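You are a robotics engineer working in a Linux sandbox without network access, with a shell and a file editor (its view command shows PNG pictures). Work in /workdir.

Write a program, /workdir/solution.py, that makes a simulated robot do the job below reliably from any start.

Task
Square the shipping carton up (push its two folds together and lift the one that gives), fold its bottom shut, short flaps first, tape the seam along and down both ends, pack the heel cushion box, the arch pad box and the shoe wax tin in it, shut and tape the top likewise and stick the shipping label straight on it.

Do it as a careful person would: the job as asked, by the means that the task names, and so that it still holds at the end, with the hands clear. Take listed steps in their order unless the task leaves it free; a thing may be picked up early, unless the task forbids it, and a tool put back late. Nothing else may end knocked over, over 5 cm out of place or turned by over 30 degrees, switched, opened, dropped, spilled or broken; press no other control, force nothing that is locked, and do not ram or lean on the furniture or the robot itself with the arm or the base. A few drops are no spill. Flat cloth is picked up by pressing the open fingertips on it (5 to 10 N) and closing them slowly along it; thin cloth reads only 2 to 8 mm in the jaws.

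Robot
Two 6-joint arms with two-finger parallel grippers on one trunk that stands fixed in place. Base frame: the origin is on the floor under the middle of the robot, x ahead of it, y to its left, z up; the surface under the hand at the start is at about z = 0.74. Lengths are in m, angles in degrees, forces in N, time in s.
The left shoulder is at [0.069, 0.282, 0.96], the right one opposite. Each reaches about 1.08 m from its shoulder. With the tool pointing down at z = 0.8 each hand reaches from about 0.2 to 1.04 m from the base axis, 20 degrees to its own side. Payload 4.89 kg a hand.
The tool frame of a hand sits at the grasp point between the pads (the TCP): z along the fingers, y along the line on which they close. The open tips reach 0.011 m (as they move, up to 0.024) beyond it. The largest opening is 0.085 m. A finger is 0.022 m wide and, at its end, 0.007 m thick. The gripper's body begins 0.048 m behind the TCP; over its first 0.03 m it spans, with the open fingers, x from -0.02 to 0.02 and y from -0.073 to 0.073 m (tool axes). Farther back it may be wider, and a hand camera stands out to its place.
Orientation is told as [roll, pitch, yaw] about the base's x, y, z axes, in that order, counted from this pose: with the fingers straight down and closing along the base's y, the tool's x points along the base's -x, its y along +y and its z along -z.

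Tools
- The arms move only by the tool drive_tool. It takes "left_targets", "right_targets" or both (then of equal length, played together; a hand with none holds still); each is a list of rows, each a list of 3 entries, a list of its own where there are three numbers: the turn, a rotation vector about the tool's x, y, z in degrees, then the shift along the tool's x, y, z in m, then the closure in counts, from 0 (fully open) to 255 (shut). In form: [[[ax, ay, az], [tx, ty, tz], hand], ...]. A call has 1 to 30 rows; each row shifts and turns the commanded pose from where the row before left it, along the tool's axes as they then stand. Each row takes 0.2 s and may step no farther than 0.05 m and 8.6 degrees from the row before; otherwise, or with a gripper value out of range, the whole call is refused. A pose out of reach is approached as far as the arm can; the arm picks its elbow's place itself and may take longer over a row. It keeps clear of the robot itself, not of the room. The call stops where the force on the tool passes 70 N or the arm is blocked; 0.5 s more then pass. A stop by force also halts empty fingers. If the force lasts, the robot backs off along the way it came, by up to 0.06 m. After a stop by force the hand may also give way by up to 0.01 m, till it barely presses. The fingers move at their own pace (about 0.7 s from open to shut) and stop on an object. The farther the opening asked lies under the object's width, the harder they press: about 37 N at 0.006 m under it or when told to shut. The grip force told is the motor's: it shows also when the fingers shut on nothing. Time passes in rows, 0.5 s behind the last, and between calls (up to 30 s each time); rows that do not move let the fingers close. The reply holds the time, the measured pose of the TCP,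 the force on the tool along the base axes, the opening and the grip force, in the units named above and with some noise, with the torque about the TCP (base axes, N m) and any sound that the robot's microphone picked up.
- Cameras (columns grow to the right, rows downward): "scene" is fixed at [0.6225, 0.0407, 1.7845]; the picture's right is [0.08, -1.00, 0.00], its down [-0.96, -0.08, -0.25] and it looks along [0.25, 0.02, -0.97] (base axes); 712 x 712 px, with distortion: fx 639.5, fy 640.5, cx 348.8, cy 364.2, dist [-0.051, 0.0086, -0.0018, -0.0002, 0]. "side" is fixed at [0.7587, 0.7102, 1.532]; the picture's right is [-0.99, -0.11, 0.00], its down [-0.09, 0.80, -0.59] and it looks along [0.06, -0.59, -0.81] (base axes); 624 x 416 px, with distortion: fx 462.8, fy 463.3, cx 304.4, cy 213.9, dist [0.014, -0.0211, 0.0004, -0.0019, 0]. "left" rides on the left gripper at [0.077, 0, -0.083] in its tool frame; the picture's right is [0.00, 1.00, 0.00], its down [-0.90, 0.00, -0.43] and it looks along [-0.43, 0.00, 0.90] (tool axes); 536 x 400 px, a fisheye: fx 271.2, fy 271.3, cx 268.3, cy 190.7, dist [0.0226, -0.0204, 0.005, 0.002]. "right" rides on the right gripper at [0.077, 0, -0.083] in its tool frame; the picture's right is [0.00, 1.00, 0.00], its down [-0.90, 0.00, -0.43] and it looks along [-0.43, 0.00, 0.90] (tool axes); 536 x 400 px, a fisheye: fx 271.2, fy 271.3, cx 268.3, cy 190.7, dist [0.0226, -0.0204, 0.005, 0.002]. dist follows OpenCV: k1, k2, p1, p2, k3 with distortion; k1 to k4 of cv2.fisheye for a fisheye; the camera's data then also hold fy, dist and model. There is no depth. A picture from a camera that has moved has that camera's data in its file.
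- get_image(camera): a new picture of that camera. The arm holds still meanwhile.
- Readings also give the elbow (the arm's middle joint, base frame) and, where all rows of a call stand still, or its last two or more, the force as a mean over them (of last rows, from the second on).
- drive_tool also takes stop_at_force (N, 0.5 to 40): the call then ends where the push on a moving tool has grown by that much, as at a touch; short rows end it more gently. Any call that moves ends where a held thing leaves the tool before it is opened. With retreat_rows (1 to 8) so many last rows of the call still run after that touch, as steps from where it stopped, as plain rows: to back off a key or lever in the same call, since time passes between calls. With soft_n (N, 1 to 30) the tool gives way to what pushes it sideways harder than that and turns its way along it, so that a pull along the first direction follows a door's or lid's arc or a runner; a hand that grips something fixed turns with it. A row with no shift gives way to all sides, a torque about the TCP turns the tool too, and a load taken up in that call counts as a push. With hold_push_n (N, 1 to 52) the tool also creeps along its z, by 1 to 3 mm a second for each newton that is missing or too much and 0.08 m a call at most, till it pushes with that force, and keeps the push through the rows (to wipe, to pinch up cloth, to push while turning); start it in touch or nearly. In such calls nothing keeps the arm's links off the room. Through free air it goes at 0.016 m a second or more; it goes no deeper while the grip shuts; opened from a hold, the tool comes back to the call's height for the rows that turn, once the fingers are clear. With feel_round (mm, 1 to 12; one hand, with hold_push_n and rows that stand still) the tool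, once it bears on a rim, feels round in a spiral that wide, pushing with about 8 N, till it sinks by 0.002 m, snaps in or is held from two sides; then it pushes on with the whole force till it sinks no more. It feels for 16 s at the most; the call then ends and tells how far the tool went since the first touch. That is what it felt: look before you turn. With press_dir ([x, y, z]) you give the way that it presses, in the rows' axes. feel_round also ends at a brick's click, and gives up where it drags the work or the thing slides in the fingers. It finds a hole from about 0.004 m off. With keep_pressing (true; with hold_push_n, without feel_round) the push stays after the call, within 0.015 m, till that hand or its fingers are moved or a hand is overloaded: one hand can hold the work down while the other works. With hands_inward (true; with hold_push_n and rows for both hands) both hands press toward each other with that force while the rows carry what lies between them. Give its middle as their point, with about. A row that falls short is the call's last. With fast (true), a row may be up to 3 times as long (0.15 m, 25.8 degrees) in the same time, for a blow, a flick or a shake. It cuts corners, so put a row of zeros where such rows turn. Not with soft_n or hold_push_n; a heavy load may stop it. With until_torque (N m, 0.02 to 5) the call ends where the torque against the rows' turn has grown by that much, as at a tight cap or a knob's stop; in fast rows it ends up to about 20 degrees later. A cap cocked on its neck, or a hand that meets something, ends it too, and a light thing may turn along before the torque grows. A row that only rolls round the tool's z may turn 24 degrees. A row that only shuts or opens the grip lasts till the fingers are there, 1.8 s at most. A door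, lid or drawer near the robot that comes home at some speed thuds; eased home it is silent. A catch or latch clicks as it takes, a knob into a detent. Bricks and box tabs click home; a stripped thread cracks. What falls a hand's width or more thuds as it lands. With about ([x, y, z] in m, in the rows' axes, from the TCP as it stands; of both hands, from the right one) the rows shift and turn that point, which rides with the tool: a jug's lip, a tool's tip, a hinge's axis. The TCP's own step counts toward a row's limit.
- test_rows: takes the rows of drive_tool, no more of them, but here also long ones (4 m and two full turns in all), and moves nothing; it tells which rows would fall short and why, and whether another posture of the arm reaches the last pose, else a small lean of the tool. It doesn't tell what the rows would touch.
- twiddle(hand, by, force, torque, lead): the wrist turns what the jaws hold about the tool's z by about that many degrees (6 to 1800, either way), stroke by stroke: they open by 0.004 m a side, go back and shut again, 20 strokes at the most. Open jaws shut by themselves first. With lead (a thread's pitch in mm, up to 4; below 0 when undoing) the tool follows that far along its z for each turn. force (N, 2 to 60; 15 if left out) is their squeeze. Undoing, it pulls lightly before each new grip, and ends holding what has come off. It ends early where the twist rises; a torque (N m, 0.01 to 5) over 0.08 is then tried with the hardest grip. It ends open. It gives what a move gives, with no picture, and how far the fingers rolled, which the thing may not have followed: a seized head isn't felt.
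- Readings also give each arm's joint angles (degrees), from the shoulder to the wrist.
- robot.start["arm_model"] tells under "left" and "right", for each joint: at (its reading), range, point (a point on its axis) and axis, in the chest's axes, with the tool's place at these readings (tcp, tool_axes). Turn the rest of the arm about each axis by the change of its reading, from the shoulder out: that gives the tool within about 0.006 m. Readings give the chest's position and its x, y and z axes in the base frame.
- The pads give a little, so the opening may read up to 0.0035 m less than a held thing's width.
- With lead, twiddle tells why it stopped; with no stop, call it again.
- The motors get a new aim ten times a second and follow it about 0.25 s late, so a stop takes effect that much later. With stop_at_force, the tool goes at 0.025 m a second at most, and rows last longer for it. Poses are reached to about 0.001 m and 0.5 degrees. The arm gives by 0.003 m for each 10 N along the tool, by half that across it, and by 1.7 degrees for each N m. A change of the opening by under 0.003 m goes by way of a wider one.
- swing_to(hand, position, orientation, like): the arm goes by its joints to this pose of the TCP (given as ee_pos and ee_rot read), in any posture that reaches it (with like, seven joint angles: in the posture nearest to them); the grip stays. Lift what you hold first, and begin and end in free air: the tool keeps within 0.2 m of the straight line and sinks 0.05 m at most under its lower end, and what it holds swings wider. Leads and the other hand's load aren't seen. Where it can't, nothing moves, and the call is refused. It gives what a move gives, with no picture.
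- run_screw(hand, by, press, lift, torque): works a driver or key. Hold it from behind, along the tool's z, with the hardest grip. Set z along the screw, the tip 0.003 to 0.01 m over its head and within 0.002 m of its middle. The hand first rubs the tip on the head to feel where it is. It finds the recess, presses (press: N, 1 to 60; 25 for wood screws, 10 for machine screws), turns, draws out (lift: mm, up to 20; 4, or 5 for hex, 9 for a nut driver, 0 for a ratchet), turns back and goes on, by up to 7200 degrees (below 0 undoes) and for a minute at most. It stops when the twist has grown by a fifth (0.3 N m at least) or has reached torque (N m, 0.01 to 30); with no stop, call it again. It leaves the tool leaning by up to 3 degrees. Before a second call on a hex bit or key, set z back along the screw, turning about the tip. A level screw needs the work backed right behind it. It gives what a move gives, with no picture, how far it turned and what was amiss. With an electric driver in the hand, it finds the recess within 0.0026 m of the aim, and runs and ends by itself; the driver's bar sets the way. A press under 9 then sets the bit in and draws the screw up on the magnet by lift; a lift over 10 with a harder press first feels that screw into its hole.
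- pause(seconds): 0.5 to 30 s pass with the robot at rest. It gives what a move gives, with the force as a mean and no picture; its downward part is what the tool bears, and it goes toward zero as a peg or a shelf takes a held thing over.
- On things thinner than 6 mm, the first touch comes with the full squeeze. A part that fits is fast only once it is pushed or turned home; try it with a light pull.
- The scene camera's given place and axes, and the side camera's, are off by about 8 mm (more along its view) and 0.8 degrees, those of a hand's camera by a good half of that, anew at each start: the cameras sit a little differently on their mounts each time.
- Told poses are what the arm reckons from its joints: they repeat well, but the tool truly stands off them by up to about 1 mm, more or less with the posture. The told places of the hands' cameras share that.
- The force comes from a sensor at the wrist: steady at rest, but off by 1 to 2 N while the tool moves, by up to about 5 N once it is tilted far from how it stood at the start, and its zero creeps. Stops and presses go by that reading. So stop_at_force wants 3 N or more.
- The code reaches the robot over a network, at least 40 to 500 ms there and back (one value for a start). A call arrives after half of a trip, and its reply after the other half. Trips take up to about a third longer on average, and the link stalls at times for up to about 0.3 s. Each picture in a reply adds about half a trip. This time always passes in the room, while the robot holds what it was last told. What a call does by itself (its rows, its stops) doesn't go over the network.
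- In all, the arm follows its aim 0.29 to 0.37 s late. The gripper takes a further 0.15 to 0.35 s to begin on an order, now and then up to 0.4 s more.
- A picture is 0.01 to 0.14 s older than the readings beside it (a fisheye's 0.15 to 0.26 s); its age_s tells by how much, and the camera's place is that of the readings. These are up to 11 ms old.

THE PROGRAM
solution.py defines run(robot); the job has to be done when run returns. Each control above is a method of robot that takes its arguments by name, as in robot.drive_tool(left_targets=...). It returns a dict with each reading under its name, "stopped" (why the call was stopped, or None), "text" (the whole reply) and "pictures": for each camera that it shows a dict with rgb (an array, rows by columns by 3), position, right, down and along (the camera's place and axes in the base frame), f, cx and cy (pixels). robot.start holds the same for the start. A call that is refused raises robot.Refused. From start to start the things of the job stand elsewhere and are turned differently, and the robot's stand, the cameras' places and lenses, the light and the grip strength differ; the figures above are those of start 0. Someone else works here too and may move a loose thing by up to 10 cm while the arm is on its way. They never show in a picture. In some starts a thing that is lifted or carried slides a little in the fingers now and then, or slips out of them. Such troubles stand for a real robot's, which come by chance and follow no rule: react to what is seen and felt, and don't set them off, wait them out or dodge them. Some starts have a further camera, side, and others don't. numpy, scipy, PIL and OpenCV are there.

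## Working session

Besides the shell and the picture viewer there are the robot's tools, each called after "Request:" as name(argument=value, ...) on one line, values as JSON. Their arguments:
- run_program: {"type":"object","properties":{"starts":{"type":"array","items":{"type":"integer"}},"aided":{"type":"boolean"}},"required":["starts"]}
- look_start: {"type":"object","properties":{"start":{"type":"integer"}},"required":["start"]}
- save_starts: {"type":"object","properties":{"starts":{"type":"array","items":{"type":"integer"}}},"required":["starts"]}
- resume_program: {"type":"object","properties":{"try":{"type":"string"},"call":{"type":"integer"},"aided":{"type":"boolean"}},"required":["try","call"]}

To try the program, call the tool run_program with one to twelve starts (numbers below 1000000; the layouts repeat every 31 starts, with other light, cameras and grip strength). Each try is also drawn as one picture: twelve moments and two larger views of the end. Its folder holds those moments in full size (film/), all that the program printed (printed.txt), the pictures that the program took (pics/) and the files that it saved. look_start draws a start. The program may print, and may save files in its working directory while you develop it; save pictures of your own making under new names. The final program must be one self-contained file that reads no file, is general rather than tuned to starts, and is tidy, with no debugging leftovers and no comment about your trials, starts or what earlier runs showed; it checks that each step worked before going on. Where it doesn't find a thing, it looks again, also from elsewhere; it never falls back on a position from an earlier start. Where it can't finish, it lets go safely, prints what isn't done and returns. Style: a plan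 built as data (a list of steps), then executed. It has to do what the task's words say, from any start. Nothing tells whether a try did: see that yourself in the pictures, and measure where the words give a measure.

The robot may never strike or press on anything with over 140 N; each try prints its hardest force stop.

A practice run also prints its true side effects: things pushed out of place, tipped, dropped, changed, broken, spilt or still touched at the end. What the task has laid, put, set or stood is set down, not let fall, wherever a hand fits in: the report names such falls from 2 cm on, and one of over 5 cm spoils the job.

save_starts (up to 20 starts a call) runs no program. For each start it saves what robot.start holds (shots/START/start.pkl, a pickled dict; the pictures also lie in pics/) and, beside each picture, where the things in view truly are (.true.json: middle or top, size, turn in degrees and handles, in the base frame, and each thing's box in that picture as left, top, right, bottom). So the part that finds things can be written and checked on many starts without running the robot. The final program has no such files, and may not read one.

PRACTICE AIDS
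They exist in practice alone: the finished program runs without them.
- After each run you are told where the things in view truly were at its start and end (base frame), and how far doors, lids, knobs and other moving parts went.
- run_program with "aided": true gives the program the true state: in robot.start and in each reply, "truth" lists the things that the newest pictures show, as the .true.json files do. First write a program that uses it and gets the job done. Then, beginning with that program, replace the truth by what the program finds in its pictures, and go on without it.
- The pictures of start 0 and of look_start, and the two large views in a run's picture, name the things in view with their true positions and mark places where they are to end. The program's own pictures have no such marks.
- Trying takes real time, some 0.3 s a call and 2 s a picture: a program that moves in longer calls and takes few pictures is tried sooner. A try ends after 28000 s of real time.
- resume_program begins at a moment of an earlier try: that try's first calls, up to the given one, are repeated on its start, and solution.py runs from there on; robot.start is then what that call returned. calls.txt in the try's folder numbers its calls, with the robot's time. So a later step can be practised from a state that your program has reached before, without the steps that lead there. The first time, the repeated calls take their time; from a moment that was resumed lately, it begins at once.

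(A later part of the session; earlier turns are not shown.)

```bash
cd /workdir && ls && wc -l dev/core.py dev/sight.py dev/scene.py dev/job.py && cat tools/mk.sh && cat dev/core.py
```

```text
__pycache__
dev
pics
runs
shots
solution.py
start0
tools
v
  427 dev/core.py
  464 dev/sight.py
  148 dev/scene.py
  574 dev/job.py
 1613 total
#!/bin/bash
# mk.sh [extra files]: builds solution.py
cd /workdir; cat dev/core.py dev/sight.py dev/scene.py dev/job.py "$@" > solution.py; python3 -m py_compile solution.py && echo built $(wc -l < solution.py) lines
import re
from collections import namedtuple
from itertools import product

import cv2
import numpy as np
from scipy.optimize import least_squares
from scipy.spatial.transform import Rotation

X, Y, Z = np.eye(3)
EYE = np.eye(3)
HANDS = ('left', 'right')
SIDE = {'left': 1, 'right': -1}
TABLE = 0.74
OPEN = 0.085


class Failure(Exception):
    """A step did not work."""


# ---------------------------------------------------------------- geometry

def vec(*a):
    return np.array(a, float)


def unit(v):
    return np.asarray(v, float) / np.linalg.norm(v)


def cosd(a):
    return np.cos(np.radians(a))


def sind(a):
    return np.sin(np.radians(a))


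def wrap(a, period=360):
    return (a + period / 2) % period - period / 2


def rot(axis, deg):
    return Rotation.from_rotvec(unit(axis) * np.radians(deg)).as_matrix()


def turn_between(a, b):
    """Rotation vector (degrees, in a's axes) that takes a to b."""
    return np.degrees(Rotation.from_matrix(a.T @ b).as_rotvec())


def yawed(deg):
    c, s = cosd(deg), sind(deg)
    return np.array([[c, -s, 0], [s, c, 0], [0, 0, 1]])


def frame(z, x):
    z = unit(z)
    x = unit(x - z * (x @ z))
    return np.column_stack([x, np.cross(z, x), z])


DOWN = np.diag([-1., 1., -1.])


def tip_length(opening):
    """How far the fingertips reach beyond the grasp point."""
    return 0.024 - 0.057 * (1 - np.sqrt(1 - ((opening / 2 - 0.005) / 0.057) ** 2))


class Pose:
    """Place, axes and finger opening of a hand."""

    def __init__(self, p, R, o):
        self.p, self.R, self.o = np.asarray(p, float), R, o

    @staticmethod
    def tip(point, R, o=0.0):
        return Pose(point - R[:, 2] * tip_length(o), R, o)

    def __add__(self, shift):
        return Pose(self.p + shift, self.R, self.o)

    def __sub__(self, shift):
        return self + -shift

    def opened(self, o):
        return Pose(self.p, self.R, o)

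    def back(self, distance):
        return self - distance * self.R[:, 2]

    def placed(self, origin, Q):
        return Pose(origin + Q @ self.p, Q @ self.R, self.o)

    def inverse(self):
        """Origin and axes of the outer frame as seen from the hand."""
        return -self.p @ self.R, self.R.T


# -------------------------------------------------------------- kinematics

SHOULDER = vec(0.06, -0.42, 0.96)
UPPER, FORE, OFFSET, WRIST, TOOL = 0.425, 0.392, 0.134, 0.1, 0.242
LOW = vec(-100, -80, 13, -50, 14, -171)
HIGH = vec(100, 105, 155, 268, 166, 171)


def mirror(hand):
    return vec(1, -SIDE[hand] * 1., 1)


def joints(hand, pose):
    """Joint angles for a pose, None if out of reach."""
    m = mirror(hand)
    x, z = pose.R[:, 0] * m, pose.R[:, 2] * m
    d = pose.p * m - TOOL * z - SHOULDER
    q1 = np.arctan2(d[1], d[0]) - np.arcsin(min(1, OFFSET / np.hypot(d[0], d[1])))
    a, n = vec(np.cos(q1), np.sin(q1), 0), vec(-np.sin(q1), np.cos(q1), 0)
    q5 = np.arccos(np.clip(z @ n, -1, 1))
    e = np.cross(z, n) / (np.sin(q5) + 1e-9)
    u, v = (d - WRIST * e) @ a, d[2] - WRIST * e[2]
    q3 = np.arccos(np.clip((u * u + v * v - UPPER ** 2 - FORE ** 2) / (2 * UPPER * FORE), -1, 1))
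    q2 = np.arctan2(u, v) - np.arctan2(FORE * np.sin(q3), UPPER + FORE * np.cos(q3))
    q4 = (np.degrees(q2 + q3 - np.arctan2(e @ a, e[2])) + 166) % 360 - 76
    q6 = np.arctan2(np.cross(x, e) @ z, -e @ x)
    q = np.degrees([q1, q2, q3, np.radians(q4), q5, q6])
    return q


def slack(q):
    """Degrees by which the joints stay inside their working range."""
    return min((q - LOW).min(), (HIGH - q).min())


def chain(hand, q):
    """Tool place, tool axes and the arm's links (ends and radius) at these joint angles."""
    q1, q2, q3, q4, q5, q6 = np.radians(q)
    a, n = vec(np.cos(q1), np.sin(q1), 0), vec(-np.sin(q1), np.cos(q1), 0)
    elbow = SHOULDER + UPPER * (np.sin(q2) * a + np.cos(q2) * Z)
    w1 = elbow + FORE * (np.sin(q2 + q3) * a + np.cos(q2 + q3) * Z)
    phi = q2 + q3 - q4 + np.pi / 2
    e, f = np.sin(phi) * a + np.cos(phi) * Z, np.cos(phi) * a - np.sin(phi) * Z
    w = w1 + OFFSET * n + WRIST * e
    z = np.cos(q5) * n + np.sin(q5) * f
    x = -e * np.cos(q6) + (np.cos(q5) * f - np.sin(q5) * n) * -np.sin(q6)
    m = mirror(hand)
    ends = np.array([(SHOULDER + 0.138 * n, elbow + 0.138 * n), (elbow + 0.138 * n, elbow - 0.02 * n),
                     (elbow + 0.007 * n, w1 + 0.007 * n), (w1 - 0.02 * n, w1 + OFFSET * n),
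                     (w1 + OFFSET * n - 0.02 * e, w), (w - 0.02 * z, w + 0.11 * z)]) * m
    x, z = x * m, z * m
    return w * m + TOOL * z, np.column_stack([x, np.cross(z, x), z]), ends


LINK_BALLS = [(i, t, r) for i, (count, r) in enumerate(
    ((9, .06), (4, .06), (11, .046), (5, .046), (4, .044), (5, .042))) for t in np.linspace(0, 1, count)]
LINK_INDEX, LINK_SHARE, LINK_RADIUS = (np.array(c) for c in zip(*LINK_BALLS))


def balls_along(a, b, r, spacing=1.0):
    a, b = np.array(a, float), np.array(b, float)
    count = int(np.linalg.norm(b - a) / max(r * spacing, 0.008)) + 2
    return np.c_[np.linspace(a, b, count), np.full(count, r)]


def hand_balls(o, known={}):
    """The gripper and its camera as balls (x, y, z, radius) in the tool frame."""
    o = round(o, 3)
    if o not in known:
        t, k = tip_length(o), o / OPEN
        parts = [((0, 0, -0.14), (0, 0, -0.105), 0.0385), ((0, -0.02, -0.082), (0, 0.02, -0.082), 0.02),
                 ((0.084, 0, -0.098), (0.084, 0, -0.098), 0.024), ((0.03, 0, -0.125), (0.08, 0, -0.115), 0.012)]
        for s in (-1, 1):
            for x in (-0.007, 0.007):
                knee = (x, s * (o / 2 + 0.0257), t - 0.051)
                parts += [((x, s * (o / 2 + 0.0035), t - 0.004), (x, s * (o / 2 + 0.0035), t - 0.036), 0.004),
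                          ((x, s * (o / 2 + 0.007), t - 0.035), knee, 0.006),
                          (knee, (x, s * (0.0552 + 0.007 * k), -0.0635 - 0.024 * k ** 1.5), 0.007),
                          ((2 * x, s * (o / 2 + 0.0077), t - 0.0445), (2 * x, s * 0.0132, -0.0775), 0.006)]
        known[o] = np.vstack([balls_along(*part, spacing=1.5) for part in parts])
    return known[o]


def moved_balls(balls, origin, R):
    return np.c_[origin + balls[:, :3] @ R.T, balls[:, 3]]


def arm_balls(hand, q, o, load=None):
    p, R, ends = chain(hand, q)
    links = ends[LINK_INDEX, 0] + (ends[LINK_INDEX, 1] - ends[LINK_INDEX, 0]) * LINK_SHARE[:, None]
    tool = hand_balls(o) if load is None else np.vstack([hand_balls(o), load])
    return np.vstack([np.c_[links, LINK_RADIUS], moved_balls(tool, p, R)])


def ball_gap(a, b):
    square = (a[:, :3] ** 2).sum(1)[:, None] + (b[:, :3] ** 2).sum(1) - 2 * a[:, :3] @ b[:, :3].T
    return (np.sqrt(np.maximum(square, 0)) - a[:, 3:] - b[:, 3]).min()


class Blocks:
    """The boxes that enclose some prisms, each given by the corners of its floor and its lid."""

    def __init__(self, prisms):
        self.R = np.array([frame(high[0] - low[0], low[1] - low[0]) for low, high in prisms])
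        local = [corners.reshape(-1, 3) @ R for corners, R in zip(prisms, self.R)]
        low, high = np.array([p.min(0) for p in local]), np.array([p.max(0) for p in local])
        self.middle, self.half = (low + high)[:, None] / 2, (high - low)[:, None] / 2

    def gap(self, balls):
        d = np.abs(balls[:, :3] @ self.R - self.middle) - self.half
        return (np.sqrt((np.maximum(d, 0) ** 2).sum(2)) + np.minimum(d.max(2), 0) - balls[:, 3]).min()


# ------------------------------------------------------------------ motion

ROW_SHIFT, ROW_TURN, MAX_ROWS = 0.048, 8.4, 30
JOINT_WEIGHT = vec(1.6, 1.6, 1.2, 1, 1, 0.8)


def line(a, b, step=ROW_SHIFT, turn=ROW_TURN, count=None):
    """Poses from a (left out) to b."""
    spin = turn_between(a.R, b.R)
    count = count or row_count(a, b, step, turn)
    return [Pose(a.p + (b.p - a.p) * f, a.R @ Rotation.from_rotvec(np.radians(spin * f)).as_matrix(), b.o)
            for f in np.arange(1, count + 1) / count]


def row_count(a, b, step=ROW_SHIFT, turn=ROW_TURN):
    need = max(np.linalg.norm(b.p - a.p) / step, np.linalg.norm(turn_between(a.R, b.R)) / turn)
    return max(1, int(np.ceil(need - 1e-6)))


class Rig:
    """The two arms, with a model of what stands around them."""

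    def __init__(self, robot):
        self.robot = robot
        self.reading = robot.start
        self.room = {}
        self.load = dict.fromkeys(HANDS)
        self.aim = {h: self.measured(h) for h in HANDS}
        self.random = np.random.default_rng(1)

    def measured(self, hand):
        angles = Rotation.from_euler('xyz', self.reading[hand + '_ee_rot'], degrees=True)
        return Pose(self.reading[hand + '_ee_pos'], angles.as_matrix() @ DOWN, self.opening(hand))

    def opening(self, hand):
        return float(np.clip(self.reading[hand + '_opening'], 0, OPEN))

    def force(self, hand):
        return np.array(self.reading[hand + '_contact_force'])

    def torque(self, hand):
        return np.array(self.reading[hand + '_ft_torque'])

    def heard(self, sound):
        return re.search(r'heard:.*\b%s\b' % sound, self.reading['text']) is not None

    def pause(self, seconds=0.5):
        self.reading = self.robot.pause(seconds=seconds)

    def play(self, tracks, may_stop=False, **options):
        """Drives the hands through their rows of poses; tells whether they got through unstopped."""
        length, first = max(len(t) for t in tracks.values()), 0
        while first < length:
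            targets, last = {}, min(first + MAX_ROWS, length)
            for hand, track in tracks.items():
                rows, at = [], self.aim[hand]
                for i in range(first, last):
                    to = track[min(i, len(track) - 1)]
                    rows.append([turn_between(at.R, to.R).round(4).tolist(), (at.R.T @ (to.p - at.p)).round(6).tolist(),
                                 int(np.clip(round(255 * (1 - to.o / OPEN)), 0, 255))])
                    at = to
                targets[hand + '_targets'], self.aim[hand] = rows, at
            self.reading = self.robot.drive_tool(**targets, **options)
            stopped, meant = self.reading['stopped'], dict(self.aim)
            short = 'out of reach' in self.reading['text']
            if stopped or short or 'hold_push_n' in options or 'soft_n' in options:
                for hand in HANDS if stopped else tracks:
                    self.aim[hand] = self.measured(hand).opened(self.aim[hand].o)
            if short:
                raise Failure('a hand fell short of its aim')
            if stopped:
                row = re.search(r'row (\d+) \((left|right) hand\): the held thing left', stopped)
                if row and self.load[row[2]] is None:
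                    first = min(first + int(row[1]), length - 1)
                    rest = [{h: tracks[h][min(i, len(tracks[h]) - 1)] if h in tracks else meant[h] for h in HANDS}
                            for i in range(first, length)]
                    return self.move(*rest, may_stop=may_stop, **options)
                if may_stop or 'stop_at_force' in options:
                    return False
                raise Failure('a move was stopped: %s' % stopped)
            first = last
        return True

    def move(self, *stations, step=ROW_SHIFT, turn=ROW_TURN, dwell=0, **options):
        """Straight moves through stations, each a dict of hand: pose."""
        hands = [h for h in HANDS if any(h in s for s in stations)]
        tracks = {h: [self.aim[h]] for h in hands}
        for station in stations:
            pairs = {h: (tracks[h][-1], station.get(h, tracks[h][-1])) for h in hands}
            count = max(row_count(a, b, step, turn) for a, b in pairs.values())
            for h, (a, b) in pairs.items():
                tracks[h] += line(a, b, count=count)
        return self.play({h: t[1:] + t[-1:] * dwell for h, t in tracks.items()}, **options)

    def grip(self, **openings):
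        return self.move({h: self.aim[h].opened(o) for h, o in openings.items()}, may_stop=True)

    def body(self, hand, pose=None):
        pose = pose or self.aim[hand]
        return arm_balls(hand, joints(hand, pose), pose.o, self.load[hand])

    def room_gap(self, balls, ignore=()):
        return min(blocks.gap(balls) for name, blocks in self.room.items() if name not in ignore)

    def leeway(self, stations, ignore=(), floor=-1.0):
        """The least gap at these stations; a degree that a joint has to spare counts as 2 mm."""
        least = 1.0
        for station in stations:
            for hand, pose in station.items():
                least = min(least, slack(joints(hand, pose)) * 0.002)
            if least > floor:
                bodies = [self.body(hand, pose) for hand, pose in station.items()]
                least = min(least, self.room_gap(np.vstack(bodies), ignore), ball_gap(*bodies) if len(bodies) > 1 else 1)
            if least <= floor:
                break
        return least

    def choose(self, options, stations, ignore=(), enough=0.02):
        """The first option whose stations leave enough leeway, else the one that leaves most."""
        best, most = None, -1.0
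        for option in options:
            leeway = self.leeway(stations(option), ignore, most)
            if leeway > most:
                best, most = option, leeway
            if most >= enough:
                break
        if most < -0.002:
            raise Failure('there is no room for the arms')
        return best

    def travel(self, goals, margin=0.025):
        """Brings hands to their goal poses on ways that keep clear of the room and of each other."""
        for hand, goal in goals.items():
            if slack(joints(hand, goal)) < -6:
                raise Failure('a pose is out of reach for the %s hand' % hand)
        for order in (list(goals), list(goals)[::-1]):
            where, tracks = dict(self.aim), {}
            for hand in order:
                other = HANDS[hand == 'left']
                way = self.find_way(hand, where[hand], goals[hand], self.body(other, where[other]), margin)
                if way is None:
                    break
                tracks[hand], where[hand] = way, goals[hand]
            else:
                return self.play(self.interleave(tracks, margin))
        raise Failure('no clear way for the arms')

    def interleave(self, tracks, margin):
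        """Lets the second hand start as early as it can without meeting the first."""
        if len(tracks) < 2:
            return tracks
        (a, first), (b, second) = tracks.items()
        balls_a, balls_b = [self.body(a, p) for p in first], [self.body(b, p) for p in second]
        least = min(margin, ball_gap(balls_a[-1], balls_b[-1]), ball_gap(self.body(a), self.body(b))) - 0.003
        for wait in range(0, len(first), 3):
            if all(ball_gap(balls_a[min(i + wait, len(first) - 1)], balls_b[min(i, len(second) - 1)]) > least
                   for i in range(max(len(second), len(first) - wait))):
                break
        else:
            wait = len(first)
        return {a: first, b: [self.aim[b]] * wait + second}

    def find_way(self, hand, start, goal, other, margin):
        """Rows of poses from start to goal, found in joint space; None if there is no way."""
        def gaps(q, o):
            balls = arm_balls(hand, q, o, self.load[hand])
            return np.array([ball_gap(balls, other)] + [blocks.gap(balls) for blocks in self.room.values()])

        def clear(q):
            ease = min(np.abs(q - q0).max(), np.abs(q - q1).max()) * 0.002
            return all((gaps(q, o) >= np.minimum(margin, least + ease)).all() for o in openings)

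        def free(a, b):
            count = int(np.abs((b - a) * JOINT_WEIGHT).max() / 2.5) + 2
            shares = np.linspace(0, 1, count)[1:]
            return all(clear(a + (b - a) * f) for f in np.r_[shares[2::4], np.delete(shares, np.s_[2::4])])

        def length(path):
            return sum(np.linalg.norm((b - a) * JOINT_WEIGHT) for a, b in zip(path, path[1:]))

        def escapes(pose):
            shifts = [Z * 0.04, Z * 0.1, Z * 0.2, Z * 0.3, -0.07 * pose.R[:, 2], -0.14 * pose.R[:, 2] + 0.05 * Z,
                      vec(-0.1, 0, 0.12), vec(-0.15, 0.1 * SIDE[hand], 0.22), vec(0, 0.1 * SIDE[hand], 0.1)]
            found = [joints(hand, pose + s) for s in shifts]
            return [joints(hand, pose)] + [q for q in found if slack(q) > 0]

        q0, q1 = joints(hand, start), joints(hand, goal)
        openings = {start.o, goal.o} if self.load[hand] is None else {self.opening(hand)}
        least = np.min([gaps(q, o) for q in (q0, q1) for o in openings], axis=0) - 0.003
        if least[0] < -0.003:
            return None
        outs = [q for q in escapes(start) if free(q0, q)]
        ins = [q for q in escapes(goal) if free(q, q1)]
        paths = sorted(([q0, a, b, q1] for a in outs for b in ins), key=length)
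        path = next((p for p in paths if free(p[1], p[2])), None)
        for _ in range(400 if path is None and outs and ins else 0):
            a, b = outs[self.random.integers(len(outs))], ins[self.random.integers(len(ins))]
            middle = (a + b) / 2 + self.random.normal(0, 1, 6) * vec(15, 15, 18, 25, 25, 30)
            if slack(middle) > 0 and clear(middle) and free(a, middle) and free(middle, b):
                path = [q0, a, middle, b, q1]
                break
        if path is None:
            return None
        rows, last = [], start
        fine = [a + (b - a) * f for a, b in zip(path, path[1:])
                for f in np.linspace(0, 1, int(np.abs((b - a) * JOINT_WEIGHT).max() / 0.7) + 2)[1:]]
        poses = [Pose(*chain(hand, q)[:2], goal.o) for q in fine[:-1]] + [goal]
        corners = [np.abs(q[None] - np.array(path[1:-1])).max(1).min() < 1e-9 for q in fine]
        for pose, following, corner in zip(poses, poses[1:], corners):
            if row_count(last, following) > 1 or (corner and row_count(last, pose, 0.01, 2) > 1):
                rows.append(pose)
                last = pose
        return rows + line(last, goal)
```

```bash
cd /workdir && cat dev/sight.py
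```

```text
# ------------------------------------------------------------------ shapes

BOARD, LENGTH, WIDTH, FLAP = 0.0035, 0.22, 0.18, 0.09
SHORT_HINGE, LONG_HINGE = 0.047, 0.051
HALF_LENGTH, HALF_WIDTH, HALF_HEIGHT = LENGTH / 2 + BOARD, WIDTH / 2 + BOARD, LONG_HINGE + BOARD / 2
LYING, BOTTOM_UP, TURNED, TOP_UP = 0, 90, 180, 270
FLAPS_OPEN, SHORT_FOLDED, LONG_FOLDED, FLAPS_SHUT = FLAP_STATES = (0, 0), (72, 0), (85, 50), (90, 90)
LABEL_LENGTH, LABEL_WIDTH, FEEDER_HEIGHT = 0.138, 0.092, 0.075
ORDER_BOARD = vec(0.15, 0.22, 0.009)
ROLL, HANDLE, GUN_HEIGHT = vec(-0.1052, 0.0618, 0), vec(-0.2232, 0.0357, 0), 0.029
SQUARE = np.array([[[-1, -1, z], [1, -1, z], [1, 1, z], [-1, 1, z]] for z in (-1, 1)]) / 2
ROUND = np.array([[[cosd(a), sind(a), z] for a in range(0, 360, 12)] for z in (-1, 1)]) / 2

Part = namedtuple('Part', 'corners colour outlined', defaults=(None, True))


def block(centre, size, R=EYE, form=SQUARE):
    return centre + (form * size) @ R.T


def placed(parts, origin, R):
    return [part._replace(corners=origin + part.corners @ R.T) for part in parts]


def all_corners(parts):
    return np.vstack([part.corners.reshape(-1, 3) for part in parts])


def carton_parts(shear, bottom, top):
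    """Walls and flaps round the carton's middle: x toward its top, y along it, z from front to back."""
    slant = vec(0, -cosd(shear), sind(shear))
    parts = []
    for sign in (-1, 1):
        for is_long, along, out, middle in ((0, slant, np.cross(slant, X), Y * LENGTH / 2), (1, Y, Z, slant * WIDTH / 2)):
            length, hinge = (LENGTH, LONG_HINGE) if is_long else (WIDTH, SHORT_HINGE)
            out, middle = sign * out, sign * (middle + out * BOARD / 2)
            parts.append(Part(block(middle, (2 * hinge, length + 0.002, BOARD), np.column_stack([X, along, out])), 'card'))
            for end, angles in ((-X, bottom), (X, top)):
                c, s = cosd(angles[is_long]), sind(angles[is_long])
                axes = np.column_stack([end * c - out * s, along, out * c + end * s])
                centre = middle + end * hinge + axes[:, 0] * FLAP / 2
                parts.append(Part(block(centre, (FLAP, length - 0.005, BOARD), axes), 'card'))
    return parts


class Thing:
    """Something on the bench: place is x, y, yaw and whatever else its shape depends on."""
    spread, grain, least_share = (0.05, 0.05, 30), 0.008, 0.6
    turns = np.arange(-90, 90, 12)

    def __init__(self, name, *place):
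        self.name, self.place = name, np.array(place or (0, 0, 0), float)

    def foot(self):
        return vec(self.place[0], self.place[1], TABLE)

    def middle(self):
        return all_corners(self.parts()).mean(0)

    def axes(self):
        return yawed(self.place[2])

    def parts(self, place=None):
        place = self.place if place is None else place
        return placed(self.shape(*place[3:]), vec(place[0], place[1], TABLE), yawed(place[2]))

    def guesses(self):
        """The places from which a fit sets out."""
        return [self.place]


class Carton(Thing):
    """Its place goes on with the angle between its walls and the angles of the upper short and long flaps."""
    grain, least_share, turns = 0.012, 0.5, np.arange(-48, 49, 8)
    tipped, opened, bottom_shut = LYING, False, False

    @property
    def spread(self):
        return (0.05, 0.05, 30, 15 * self.opened * (not self.bottom_shut)) + (15 * self.standing(),) * 2

    def standing(self):
        return self.tipped in (BOTTOM_UP, TOP_UP)

    def shape(self, shear, short, long):
        bottom = (short, long) if self.tipped == BOTTOM_UP else (90 * self.bottom_shut,) * 2
        top = (short, long) if self.tipped == TOP_UP else (0, 0)
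        return placed(carton_parts(shear, bottom, top), Z * self.height(shear), rot(Y, self.tipped))

    def height(self, shear=None):
        """How high the middle of its walls is over the bench."""
        lying = BOARD + WIDTH / 2 * sind(self.place[3] if shear is None else shear)
        return {BOTTOM_UP: LONG_HINGE + FLAP, TOP_UP: HALF_HEIGHT}.get(self.tipped, lying)

    def middle(self):
        return self.foot() + Z * self.height()

    def front(self):
        """The middle of the wall on which it lies."""
        return self.foot() + self.axes()[:, 1] * WIDTH / 2 * cosd(self.place[3])

    def sheared(self, shear):
        """Its place with the walls at another angle."""
        return np.r_[(self.front() - self.axes()[:, 1] * WIDTH / 2 * cosd(shear))[:2], self.place[2], shear, 0, 0]

    def top(self):
        """Origin and axes of its upper face as it stands: x along the seam, y across it."""
        return self.middle() + Z * HALF_HEIGHT, yawed(self.place[2] + 90)

    def guesses(self):
        if self.standing():
            return [self.place] + [np.r_[self.place[:4], flaps] for flaps in FLAP_STATES
                                   if np.abs(self.place[4:] - flaps).max() > 15]
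        return [self.place] + [self.sheared(shear) for shear in range(5, 100, 15) if self.spread[3]]


class Article(Thing):
    """A box of the order; its place goes on with the height at which it stands."""
    spread, least_share = (0.05, 0.05, 30, 0.004), 0.45

    def __init__(self, name, size, colour):
        super().__init__(name, 0, 0, 0, ORDER_BOARD[2])
        self.size, self.colour = np.array(size), 'printed ' + colour

    def shape(self, lift):
        return [Part(block(Z * (lift + self.size[2] / 2), self.size), self.colour)]


class Tin(Article):
    spread, turns = (0.05, 0.05, 0, 0.004), np.zeros(1)

    def shape(self, lift):
        return [Part(block(Z * (lift + self.size[2] / 2), self.size - 0.001, form=ROUND), self.colour),
                Part(block(Z * (lift + self.size[2]), (0.045, 0.045, 0.0004), form=ROUND), 'white')]


class OrderBoard(Thing):
    def shape(self):
        return [Part(block(Z * ORDER_BOARD[2] / 2, ORDER_BOARD), 'card')]


class Gun(Thing):
    """The tape gun on its side, placed by its roller: x toward its nose, y toward its blade."""
    turns = np.arange(-40, 41, 8)

    def shape(self):
        return placed([Part(block(ROLL + 0.025 * Z, (0.0708, 0.0708, 0.0004), form=ROUND), 'red'),
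                       Part(block(HANDLE, (0.1325, 0.0172, 0.027)), 'red'),
                       Part(block(ROLL, (0.104, 0.104, 0.048), form=ROUND), None, False),
                       Part(block(vec(-0.02, 0.01, 0), (0.064, 0.044, 0.058)), None, False)], Z * GUN_HEIGHT, EYE)


class Label(Thing):
    """The shipping label; its place goes on with the height at which it lies."""
    spread, turns = (0.05, 0.05, 30, 0), np.arange(-60, 61, 10)

    def shape(self, height):
        return [Part(block(Z * height, (LABEL_LENGTH, LABEL_WIDTH, 0.0004)), 'white')]


class Feeder(Label):
    """The label feeder, placed by the label that it holds out."""

    def shape(self, height):
        body = block(vec(0.014, 0, height / 2 - 0.0005), (0.118, 0.12, height - 0.001))
        return super().shape(height) + [Part(body, None, False)]


class Held(Thing):
    """A thing in a hand; its place is how far it has slid along the tool's axes and turned between the pads."""
    spread = (0.02, 0.003, 0.01, 15)

    def __init__(self, thing, grasp):
        super().__init__(thing.name, 0, 0, 0, 0)
        self.thing, self.pose, self.gripped = thing, grasp, placed(thing.shape(*thing.place[3:]), *grasp.inverse())

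    def parts(self, place=None):
        place = self.place if place is None else place
        return placed(placed(self.gripped, place[:3], rot(Y, place[3])), self.pose.p, self.pose.R)

    def carrying(self, pose):
        """The hand's pose that brings the thing to where this pose would, had it not slid."""
        R = pose.R @ rot(Y, -self.place[3])
        return Pose(pose.p - R @ (self.place[:3] * (1, 0, 1)), R, pose.o)


# ------------------------------------------------------------------ vision

COLOURS = {'card': (1, 0.5, 0, -0.12, 0.3), 'red': (1, -0.4, 0, 0.05, 0.55), 'yellow': (-0.3, 1, 0, 0.47, 0.77),
           'blue': (-0.3, -1, 0, -0.15, 0.25), 'white': (0, -1, 1, -0.2, 0.3)}
MAT_TONE, EDGE_BLUR = vec(-0.3, 0.25, 0), 0.55
CAMERA_SLACK = {'scene': (0.008, 0.8), 'left': (0.005, 0.5), 'right': (0.005, 0.5)}


def ramp(value, low, high):
    return np.clip((value - low) / (high - low), 0, 1)


def faces(corners):
    """Outward normals of a prism's sides, floor and lid, and a point of each."""
    low, high = corners
    edges = np.roll(low, -1, 0) - low
    lid = np.cross(edges[0], edges[1])
    normals, points = np.vstack([np.cross(edges, high[0] - low[0]), lid, lid]), np.vstack([low, low[0], high[0]])
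    return normals * np.sign(((points - corners.mean((0, 1))) * normals).sum(1))[:, None], points


def ray_depths(eye, rays, corners):
    """How far each ray goes before it meets a prism."""
    normals, points = faces(corners)
    closing = rays @ normals.T
    depth = ((points - eye) * normals).sum(1) / np.where(closing == 0, 1e-30, closing)
    enter, leave = np.where(closing < 0, depth, 0).max(1), np.where(closing < 0, np.inf, depth).min(1)
    return np.where(enter < leave, enter, np.inf)


class View:
    """A picture, its camera, and a mask of where the arms leave it free."""

    def __init__(self, name, picture, arms, fixes, mats):
        self.name, self.fixes, self.maps = name, fixes, {}
        self.told = np.array(picture['position']), np.array([picture[k] for k in ('right', 'down', 'along')])
        self.focus, self.centre = vec(picture['f'], picture.get('fy', picture['f'])), vec(picture['cx'], picture['cy'])
        self.fisheye = picture.get('model') == 'fisheye'
        self.dist = np.r_[picture.get('dist', []), np.zeros(5)]
        logs = np.log(cv2.GaussianBlur(np.asarray(picture['rgb'], np.float32), (0, 0), 0.8) + 4)
        self.tone = logs @ np.array([[1, 0, 0], [-1, 1, 1], [0, -1, 0]], np.float32)
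        self.free = self.mask(arms)
        if name not in mats:
            mats[name] = self.mat_tone()
        self.tone += (MAT_TONE - mats[name]).astype(np.float32)

    def pose(self, fix=None):
        fix = self.fixes[self.name] if fix is None else fix
        position, axes = self.told
        return position + fix[:3] @ axes, Rotation.from_rotvec(fix[3:], degrees=True).as_matrix() @ axes

    def project(self, points, fix=None):
        position, axes = self.pose(fix)
        x, y, z = np.moveaxis((points - position) @ axes.T, -1, 0)
        k = self.dist
        if self.fisheye:
            r = np.hypot(x, y) + 1e-12
            a = np.arctan2(r, z)
            b = np.minimum(a * a, 1.8)
            scale = a * (1 + b * (k[0] + b * (k[1] + b * (k[2] + b * k[3])))) / r
            flat = x * scale, y * scale
        else:
            x, y = x / np.maximum(z, 1e-3), y / np.maximum(z, 1e-3)
            b = np.minimum(x * x + y * y, 1)
            scale = 1 + b * (k[0] + b * (k[1] + b * k[4]))
            flat = x * scale + 2 * k[2] * x * y + k[3] * (b + 2 * x * x), y * scale + k[2] * (b + 2 * y * y) + 2 * k[3] * x * y
        return np.stack(flat, -1) * self.focus + self.centre

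    def mask(self, arms):
        free = np.zeros(self.tone.shape[:2], np.uint8)
        cv2.circle(free, tuple(self.centre.astype(int)), int(self.focus[0] * (1.03 if self.fisheye else 2)), 1, -1)
        free[:3], free[-3:], free[:, :3], free[:, -3:] = 0, 0, 0, 0
        eye, axes = self.pose()
        rays = arms[:, :3] - eye
        distance = np.linalg.norm(rays, axis=1)
        ahead = (rays @ axes[2] > 0.3 * distance) & (distance > arms[:, 3] + 0.015)
        rays, radius = rays[ahead] / distance[ahead, None], ((arms[:, 3] + 0.004) / distance + 0.008)[ahead]
        across = np.cross(rays, axes[0])
        rims = rays[:, None] + 2 * radius[:, None, None] * (ROUND[0, ::3, :2] @ np.stack([across, np.cross(rays, across)], 1))
        for rim in self.project(eye + rims):
            cv2.fillConvexPoly(free, rim.clip(-5000, 5000).astype(np.int32), 0)
        return free.astype(np.float32)

    def mat_tone(self):
        """The colour of the green bench mat, which serves as the white balance."""
        grid = np.stack(np.meshgrid(np.arange(0.62, 1.0, 0.01), np.arange(-0.55, 0.6, 0.01), TABLE), -1).reshape(-1, 1, 3)
        pixels = self.project(grid)
        tones = self.read(self.tone, pixels)[self.read(self.free, pixels) > 0.5]
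        tones = tones[(tones[:, 1] > np.median(tones[:, 1]) - 0.25) & (tones[:, 2] > np.median(tones[:, 2]) - 0.8)]
        return np.median(tones[tones[:, 0] < np.percentile(tones[:, 0], 40)], axis=0)

    @staticmethod
    def read(image, pixels):
        return cv2.remap(image, pixels.astype(np.float32), None, cv2.INTER_LINEAR)

    def share(self, colour):
        """For each pixel, from 0 to 1, how much it shows of a colour."""
        if colour not in self.maps and colour.startswith('printed '):
            ground = self.share(colour.split()[1])
            near = cv2.dilate(cv2.blur(ground, (3, 3)), cv2.getStructuringElement(cv2.MORPH_ELLIPSE, (25, 25)))
            both = np.maximum(ground, self.share('white') * ramp(near, 0.2, 0.6))
            self.maps[colour] = cv2.morphologyEx(both, cv2.MORPH_CLOSE, np.ones((3, 3), np.uint8))
        elif colour not in self.maps:
            *weights, low, high = COLOURS[colour]
            lit = ramp(self.tone[..., 2] + np.maximum(self.tone[..., 0], 0)
                       + np.maximum(-self.tone[..., 1], 0), -1.3, -0.9)
            self.maps[colour] = (ramp(self.tone @ np.array(weights), low, high) * lit).astype(np.float32)
        return self.maps[colour]

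    def tape_contrast(self, points, normal):
        """How much more amber the inner two of four points on a face are than the outer two; None if they aren't seen."""
        pixels = self.project(points[None])
        if unit(self.pose()[0] - points[1]) @ normal < 0.25 or self.read(self.free, pixels).min() < 0.5:
            return None
        amber = self.read(cv2.blur(self.tone[..., 1], (3, 3)), pixels)[0]
        return amber[1:3].min() - amber[::3].mean()

    def outline(self, parts, others=(), spacing=0.008):
        """Points where a shape stands out against its background, as shares between two of its corners."""
        eye, rows, first = self.pose()[0], [], 0
        for index, part in enumerate(parts):
            n = part.corners.shape[1]
            if part.outlined:
                normals, points = faces(part.corners)
                front, flat = ((eye - points) * normals).sum(1) > 0, part.corners.reshape(-1, 3)
                for i in range(n):
                    j = (i + 1) % n
                    for a, b, face in ((i, j, n), (n + i, n + j, n + 1), (j, n + j, j)):
                        count = int(np.linalg.norm(flat[a] - flat[b]) / spacing + 0.6) if front[i] != front[face] else 0
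                        rows += [(first + a, first + b, (c + 0.5) / count, index) for c in range(count)]
            first += 2 * n
        marks = Marks(self, np.array(rows).reshape(-1, 4), parts)
        colours = np.array([str(part.colour) for part in parts])
        keep = np.ones(len(rows), bool)
        for offset in (0.5, 3):
            rays = marks.points + marks.outward * (offset * marks.pixel)[:, None] - eye
            for part in parts:
                depth = ray_depths(eye, rays, part.corners)
                keep &= (depth == np.inf) | ((depth > 0.97) & (colours[marks.part] != str(part.colour)))
            for part in others:
                keep &= ray_depths(eye, rays, part.corners) > 0.97
        return Marks(self, marks.rows[keep], parts)


class Marks:
    """Outline points of a shape in one view, and where the picture shows an edge near each."""

    def __init__(self, view, rows, parts):
        self.view, self.rows, self.part = view, rows, rows[:, 3].astype(int)
        self.colours = np.array([str(part.colour) for part in parts])[self.part]
        corners = all_corners(parts)
        self.points = self.at(corners)
        rays = self.points - view.pose()[0]
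        self.pixel = np.linalg.norm(rays, axis=1) / view.focus[0]
        self.along = corners[rows[:, 1].astype(int)] - self.points
        outward = np.cross(self.along, rays)
        middles = np.array([part.corners.mean((0, 1)) for part in parts])[self.part]
        side = np.sign(((self.points - middles) * outward).sum(1))
        self.outward = outward * (side / np.linalg.norm(outward, axis=1))[:, None]

    def at(self, corners):
        a, b = corners[self.rows[:, 0].astype(int)], corners[self.rows[:, 1].astype(int)]
        return a + (b - a) * self.rows[:, 2:3]

    def read(self, pixels):
        values = np.zeros(pixels.shape[:2], np.float32)
        for colour in set(self.colours):
            values[self.colours == colour] = self.view.read(self.view.share(colour), pixels[self.colours == colour])
        return values

    def measure(self, reach):
        """Looks for the edge within reach of each point."""
        view, count = self.view, len(self.rows)
        start = view.project(self.points)
        tangent = view.project(self.points + 0.01 * self.along) - start
        tangent /= np.linalg.norm(tangent, axis=1)[:, None] + 1e-12
        self.normal = tangent[:, ::-1] * (1, -1)
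        self.normal *= np.sign(((view.project(self.points + 0.001 * self.outward) - start) * self.normal).sum(1))[:, None]
        steps = np.clip(reach / self.pixel, 3, 40)[:, None] * np.linspace(-2, 2, 49)
        pixels = start[:, None] + steps[..., None] * self.normal[:, None]
        profile = sum(self.read(pixels + shift * tangent[:, None]) for shift in (-1.5, 0, 1.5)) / 3
        sums = np.cumsum(profile, axis=1)
        middle = np.arange(12, 37)
        narrow, wide = ((2 * sums[:, middle] - sums[:, middle - w] - sums[:, middle + w] - profile[:, middle]
                         + profile[:, middle - w]) / w for w in (4, 11))
        best = np.argmax(np.minimum(narrow * 1.5, wide) * (1 - 0.3 * np.linspace(-1, 1, 25) ** 2) + 0.3 * narrow, axis=1)
        index = np.arange(count)
        near = (best + 12)[:, None] + np.arange(-9, 9)
        drop = np.maximum(profile[index[:, None], near] - profile[index[:, None], near + 1], 0) ** 1.5
        drop *= np.hanning(20)[1:-1]
        offset = ((steps[index[:, None], near] + steps[index[:, None], near + 1]) / 2 * drop).sum(1) / (drop.sum(1) + 1e-9)
        self.edge = start + (offset[:, None] - EDGE_BLUR) * self.normal
        self.seen = view.read(view.free, pixels[:, 16:33:8]).min(1) > 0.5
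        self.found = self.seen & (wide[index, best] > 0.25)
        return self

    def errors(self, corners, fix=None):
        """Distances in pixels between the shape's outline and the edges found."""
        return ((self.view.project(self.at(corners), fix) - self.edge) * self.normal).sum(1)[self.found]


Fit = namedtuple('Fit', 'place share firmness seen')


def measured_marks(views, parts, others, reach):
    marks = [view.outline(parts, others) for view in views]
    return [m.measure(reach) for m in marks if len(m.rows)]


def refine(thing, place, views, others=(), reaches=(0.016, 0.008, 0.004)):
    """Fits a thing's outline to the pictures; tells how much of it agrees and how firmly that fixes the place."""
    spread = np.array(thing.spread, float)
    loose = np.flatnonzero(spread)
    start, offsets = np.array(place, float), np.zeros(len(loose))

    def moved(offsets):
        result = start.copy()
        result[loose] += offsets * spread[loose]
        return result

    for reach in reaches:
        marks = measured_marks(views, thing.parts(moved(offsets)), others, reach)
        if sum(m.found.sum() for m in marks) < 8:
            return Fit(start, 0, 0, sum(m.seen.sum() for m in marks))

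        def errors(offsets):
            corners = all_corners(thing.parts(moved(offsets)))
            return np.concatenate([m.errors(corners) for m in marks] + [offsets * reach * 400])

        result = least_squares(errors, offsets, loss='soft_l1', f_scale=reach * 100, max_nfev=8, x_scale='jac')
        offsets = result.x
    place = moved(offsets)
    corners = all_corners(thing.parts(place))
    good = [np.abs(m.errors(corners)) < np.maximum(1.3, 0.0025 / m.pixel[m.found]) for m in marks]
    normals = np.vstack([m.outward[m.found][g] for m, g in zip(marks, good)])[:, :2]
    seen = sum(m.seen.sum() for m in marks)
    return Fit(place, len(normals) / seen, np.linalg.eigvalsh(normals.T @ normals)[0], seen)


def search(thing, views, centre, extent, yaws, count=3):
    """The few places in a region at which the pictures look most like the thing."""
    xs, ys = (np.arange(c - e, c + e + 1e-6, thing.grain) for c, e in zip(centre, extent))
    shifts = np.stack(np.meshgrid(xs - centre[0], ys - centre[1], 0.0, indexing='ij'), -1).reshape(-1, 3)
    scores = np.zeros((len(yaws), len(shifts)))
    for score, yaw in zip(scores, yaws):
        parts = thing.parts(np.r_[centre[:2], yaw, thing.place[3:]])
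        for view in views:
            marks = view.outline(parts)
            if len(marks.rows):
                marks = Marks(view, marks.rows[::len(marks.rows) // 28 + 1], parts)
                inner, outer = (view.project((marks.points + side * thing.grain * marks.outward)[:, None] + shifts)
                                for side in (-0.8, 0.8))
                score += ((marks.read(inner) - marks.read(outer)) * view.read(view.free, outer)).mean(0)
    places = []
    for _ in range(count):
        i, j = np.unravel_index(scores.argmax(), scores.shape)
        places.append(np.r_[centre[:2] + shifts[j, :2], yaws[i], thing.place[3:]])
        scores[:, np.linalg.norm(shifts - shifts[j], axis=1) < 3 * thing.grain] = -1
    return places


def calibrate(carton, views, fixes):
    """Finds how the cameras truly sit, from several views of the flat carton."""
    names = sorted({view.name for view in views})
    scale = np.array([np.repeat(CAMERA_SLACK[name], 3) for name in names])
    state = np.r_[carton.place[:3], (np.array([fixes[name] for name in names]) / scale).ravel()]
    for reach in (0.02, 0.008, 0.004, 0.003):
        marks = measured_marks(views, carton.parts(), (), reach)

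        def errors(state):
            corners = all_corners(carton.parts(np.r_[state[:3], carton.place[3:]]))
            trial = dict(zip(names, state[3:].reshape(-1, 6) * scale))
            return np.concatenate([m.errors(corners, trial[m.view.name]) for m in marks] + [state[3:] * 0.6])

        state = least_squares(errors, state, loss='soft_l1', f_scale=reach * 150, max_nfev=8, x_scale='jac').x
        carton.place[:3] = state[:3]
        fixes.update(zip(names, state[3:].reshape(-1, 6) * scale))
```

```bash
cd /workdir && cat dev/scene.py
```

```text
# ------------------------------------------------------------------ looking

CAMERA_AT = vec(0.077, 0, -0.083)
BENCH = Blocks([block(vec(1.1, 0, TABLE - 0.1), (1.05, 3, 0.2))])
UNSEEN_THINGS = Blocks([block(vec(1.1, 0, TABLE), (1.05, 3, 0.3))])
AZIMUTHS = {'left': (150, 110, 185, 80), 'right': (235, 265, 200, 290)}


def camera_pose(eye, target, o=OPEN):
    """The pose in which a hand's camera looks from eye at target, past the fingers."""
    z = unit(target - eye)
    R = frame(z, -z * (1, 1, 0)) @ rot(Y, 19)
    return Pose(eye - R @ CAMERA_AT, R, o)


def back_of_bench(x, y):
    """What the arms keep out of: the instruction card and the stand, behind x and to the right of y."""
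    return Blocks([block(vec(x + 0.2, y - 1, 0.9), (0.4, 2, 0.32)), block(vec(1.35, 0, 0.9), (0.4, 3, 0.32))])


class Bench:
    """The things of the job, and the looking that keeps their places up to date."""

    def __init__(self, rig):
        self.rig, self.mats = rig, {}
        self.fixes = {name: np.zeros(6) for name in CAMERA_SLACK}
        self.carton = Carton('carton', 0, 0, 0, 2, 0, 0)
        self.gun = Gun('tape gun', 0, 0, 90)
        self.feeder = Feeder('label feeder', 0, 0, 0, FEEDER_HEIGHT)
        self.board = OrderBoard('order board')
        self.goods = {article.name: article for article in (
            Article('heel cushion box', (0.11, 0.052, 0.036), 'blue'),
            Article('arch pad box', (0.12, 0.046, 0.03), 'yellow'),
            Tin('shoe wax tin', (0.05, 0.05, 0.025), 'red'))}
        self.things, self.settled = [], []
        self.back = back_of_bench(1.02, 1.0)
        rig.room = {'bench': UNSEEN_THINGS, 'back': self.back}

    def map_room(self):
        self.rig.room = {thing.name: Blocks([part.corners for part in thing.parts()]) for thing in self.things}
        self.rig.room.update(bench=BENCH, back=self.back)

    def shoot(self, *cameras):
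        rig = self.rig
        rig.pause()
        arms = [arm_balls(h, joints(h, rig.measured(h)), rig.opening(h)) for h in HANDS]
        loaded = np.vstack(arms + [rig.body(h) for h in HANDS])
        return [View(name, rig.robot.get_image(camera=name)['pictures'][name],
                     np.vstack(arms) if name in HANDS else loaded, self.fixes, self.mats) for name in cameras]

    def others(self, thing):
        return [part for other in self.things if other is not thing for part in other.parts()]

    def locate(self, thing, views, firmness=6, region=None):
        """Fits a thing to the views, near its last place or anywhere in a region; tells whether it is there."""
        others = self.others(thing)

        def best(places):
            fits = [refine(thing, place, views, others) for place in places]
            return max(fits, key=lambda fit: fit.share * fit.seen / (fit.seen + 10) + 0.03 * (fit is fits[0]))

        fit = Fit(thing.place, 0, 0, 99) if region else best(thing.guesses())
        if fit.seen < 25 and not firmness:
            return True
        if fit.share < 0.8:
            centre, extent = region or (thing.foot(), (0.13, 0.13))
            found = best(search(thing, views, centre, extent, thing.place[2] + thing.turns))
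            if found.share > fit.share + 0.1 and found.firmness >= 6:
                fit = found
        if fit.share < thing.least_share or fit.firmness < firmness:
            return False
        thing.place = fit.place
        return True

    def viewpoints(self, target, hands, turn=0, azimuths=AZIMUTHS, away=0.26, up=0.32):
        """Poses from which the hands' cameras see a point."""
        rig, goals = self.rig, {}
        for hand in hands:
            other = HANDS[hand == 'left']
            beside = {other: goals.get(other, rig.aim[other])} if other in goals or other not in hands else {}
            poses = [camera_pose(target + yawed(a) @ X * away * far + Z * up, target)
                     for far in (1, 0.7) for a in np.roll(azimuths[hand], -turn)]
            goals[hand] = rig.choose(poses, lambda pose: [{hand: pose, **beside}], enough=0.02)
        return goals

    def find(self, thing, hands=HANDS):
        """Looks at a thing from good viewpoints, and from others if it isn't found; returns the views."""
        for turn in range(3):
            self.rig.travel(self.viewpoints(thing.middle(), hands, turn))
            views = self.shoot('scene', *hands)
            if self.locate(thing, views) or (turn and self.locate(thing, views, region=(vec(0.8, 0, 0), (0.24, 0.6)))):
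                for other in self.things:
                    if other is not thing and other not in self.settled:
                        self.locate(other, views)
                self.map_room()
                return views
        raise Failure('the %s is not to be seen' % thing.name)

    def approach(self, thing, goals, margin=0.025):
        """Brings hands to the poses that goals() gives for a thing, and makes sure that it is still there."""
        for _ in range(4):
            before, poses = thing.place.copy(), goals()
            self.rig.travel(poses, margin)
            if not self.locate(thing, self.shoot('scene', *poses), firmness=0):
                self.find(thing, [h for h in poses if self.rig.load[h] is None])
                continue
            self.map_room()
            if np.linalg.norm(thing.place[:2] - before[:2]) < 0.01 and abs(thing.place[2] - before[2]) < 5:
                return
        raise Failure('the %s does not stay in one place' % thing.name)

    def survey(self):
        """Finds everything on the bench, and with the flat carton's help how the cameras sit."""
        rig, carton = self.rig, self.carton
        self.things = []
        self.fixes.update({name: np.zeros(6) for name in CAMERA_SLACK})
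        rig.travel({h: camera_pose(vec(0.55, 0.03 + 0.3 * SIDE[h], 1.2), vec(0.82, 0.03 + 0.28 * SIDE[h], TABLE))
                    for h in HANDS})
        views = self.shoot('scene', *HANDS)
        carton.place[:3] = search(carton, views, vec(0.8, 0.03, 0), (0.14, 0.26), carton.turns, 1)[0][:3]
        for turn in (1, 2):
            azimuths = {'left': (0, 105, 160, 130), 'right': (0, 200, 255, 230)}
            rig.travel(self.viewpoints(carton.foot(), HANDS, turn, azimuths, 0.24, 0.37))
            views += self.shoot(*HANDS)
        calibrate(carton, views, self.fixes)
        fit = refine(carton, carton.place, views)
        if fit.share < 0.75:
            raise Failure('the flat carton is not to be seen')
        self.things.append(carton)
        for side, things in ((-1, [self.gun, self.feeder]), (1, [*self.goods.values(), self.board])):
            for thing in things:
                region = carton.foot() + Y * 0.35 * side, (0.22, 0.26)
                if not self.locate(thing, views, region=region) and not self.hunt(thing, region):
                    raise Failure('the %s is not to be seen' % thing.name)
                self.things.append(thing)
        self.back = back_of_bench(max(1.02, self.gun.place[0] + 0.07), carton.place[1] + 0.27)
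        self.map_room()

    def hunt(self, thing, region):
        """Looks for a thing in a region from other sides."""
        hand = HANDS[int(region[0][1] < 0)]
        for turn in range(3):
            self.rig.travel(self.viewpoints(region[0], [hand], turn, up=0.4))
            if self.locate(thing, self.shoot('scene', hand), region=region):
                return True
        return False
```

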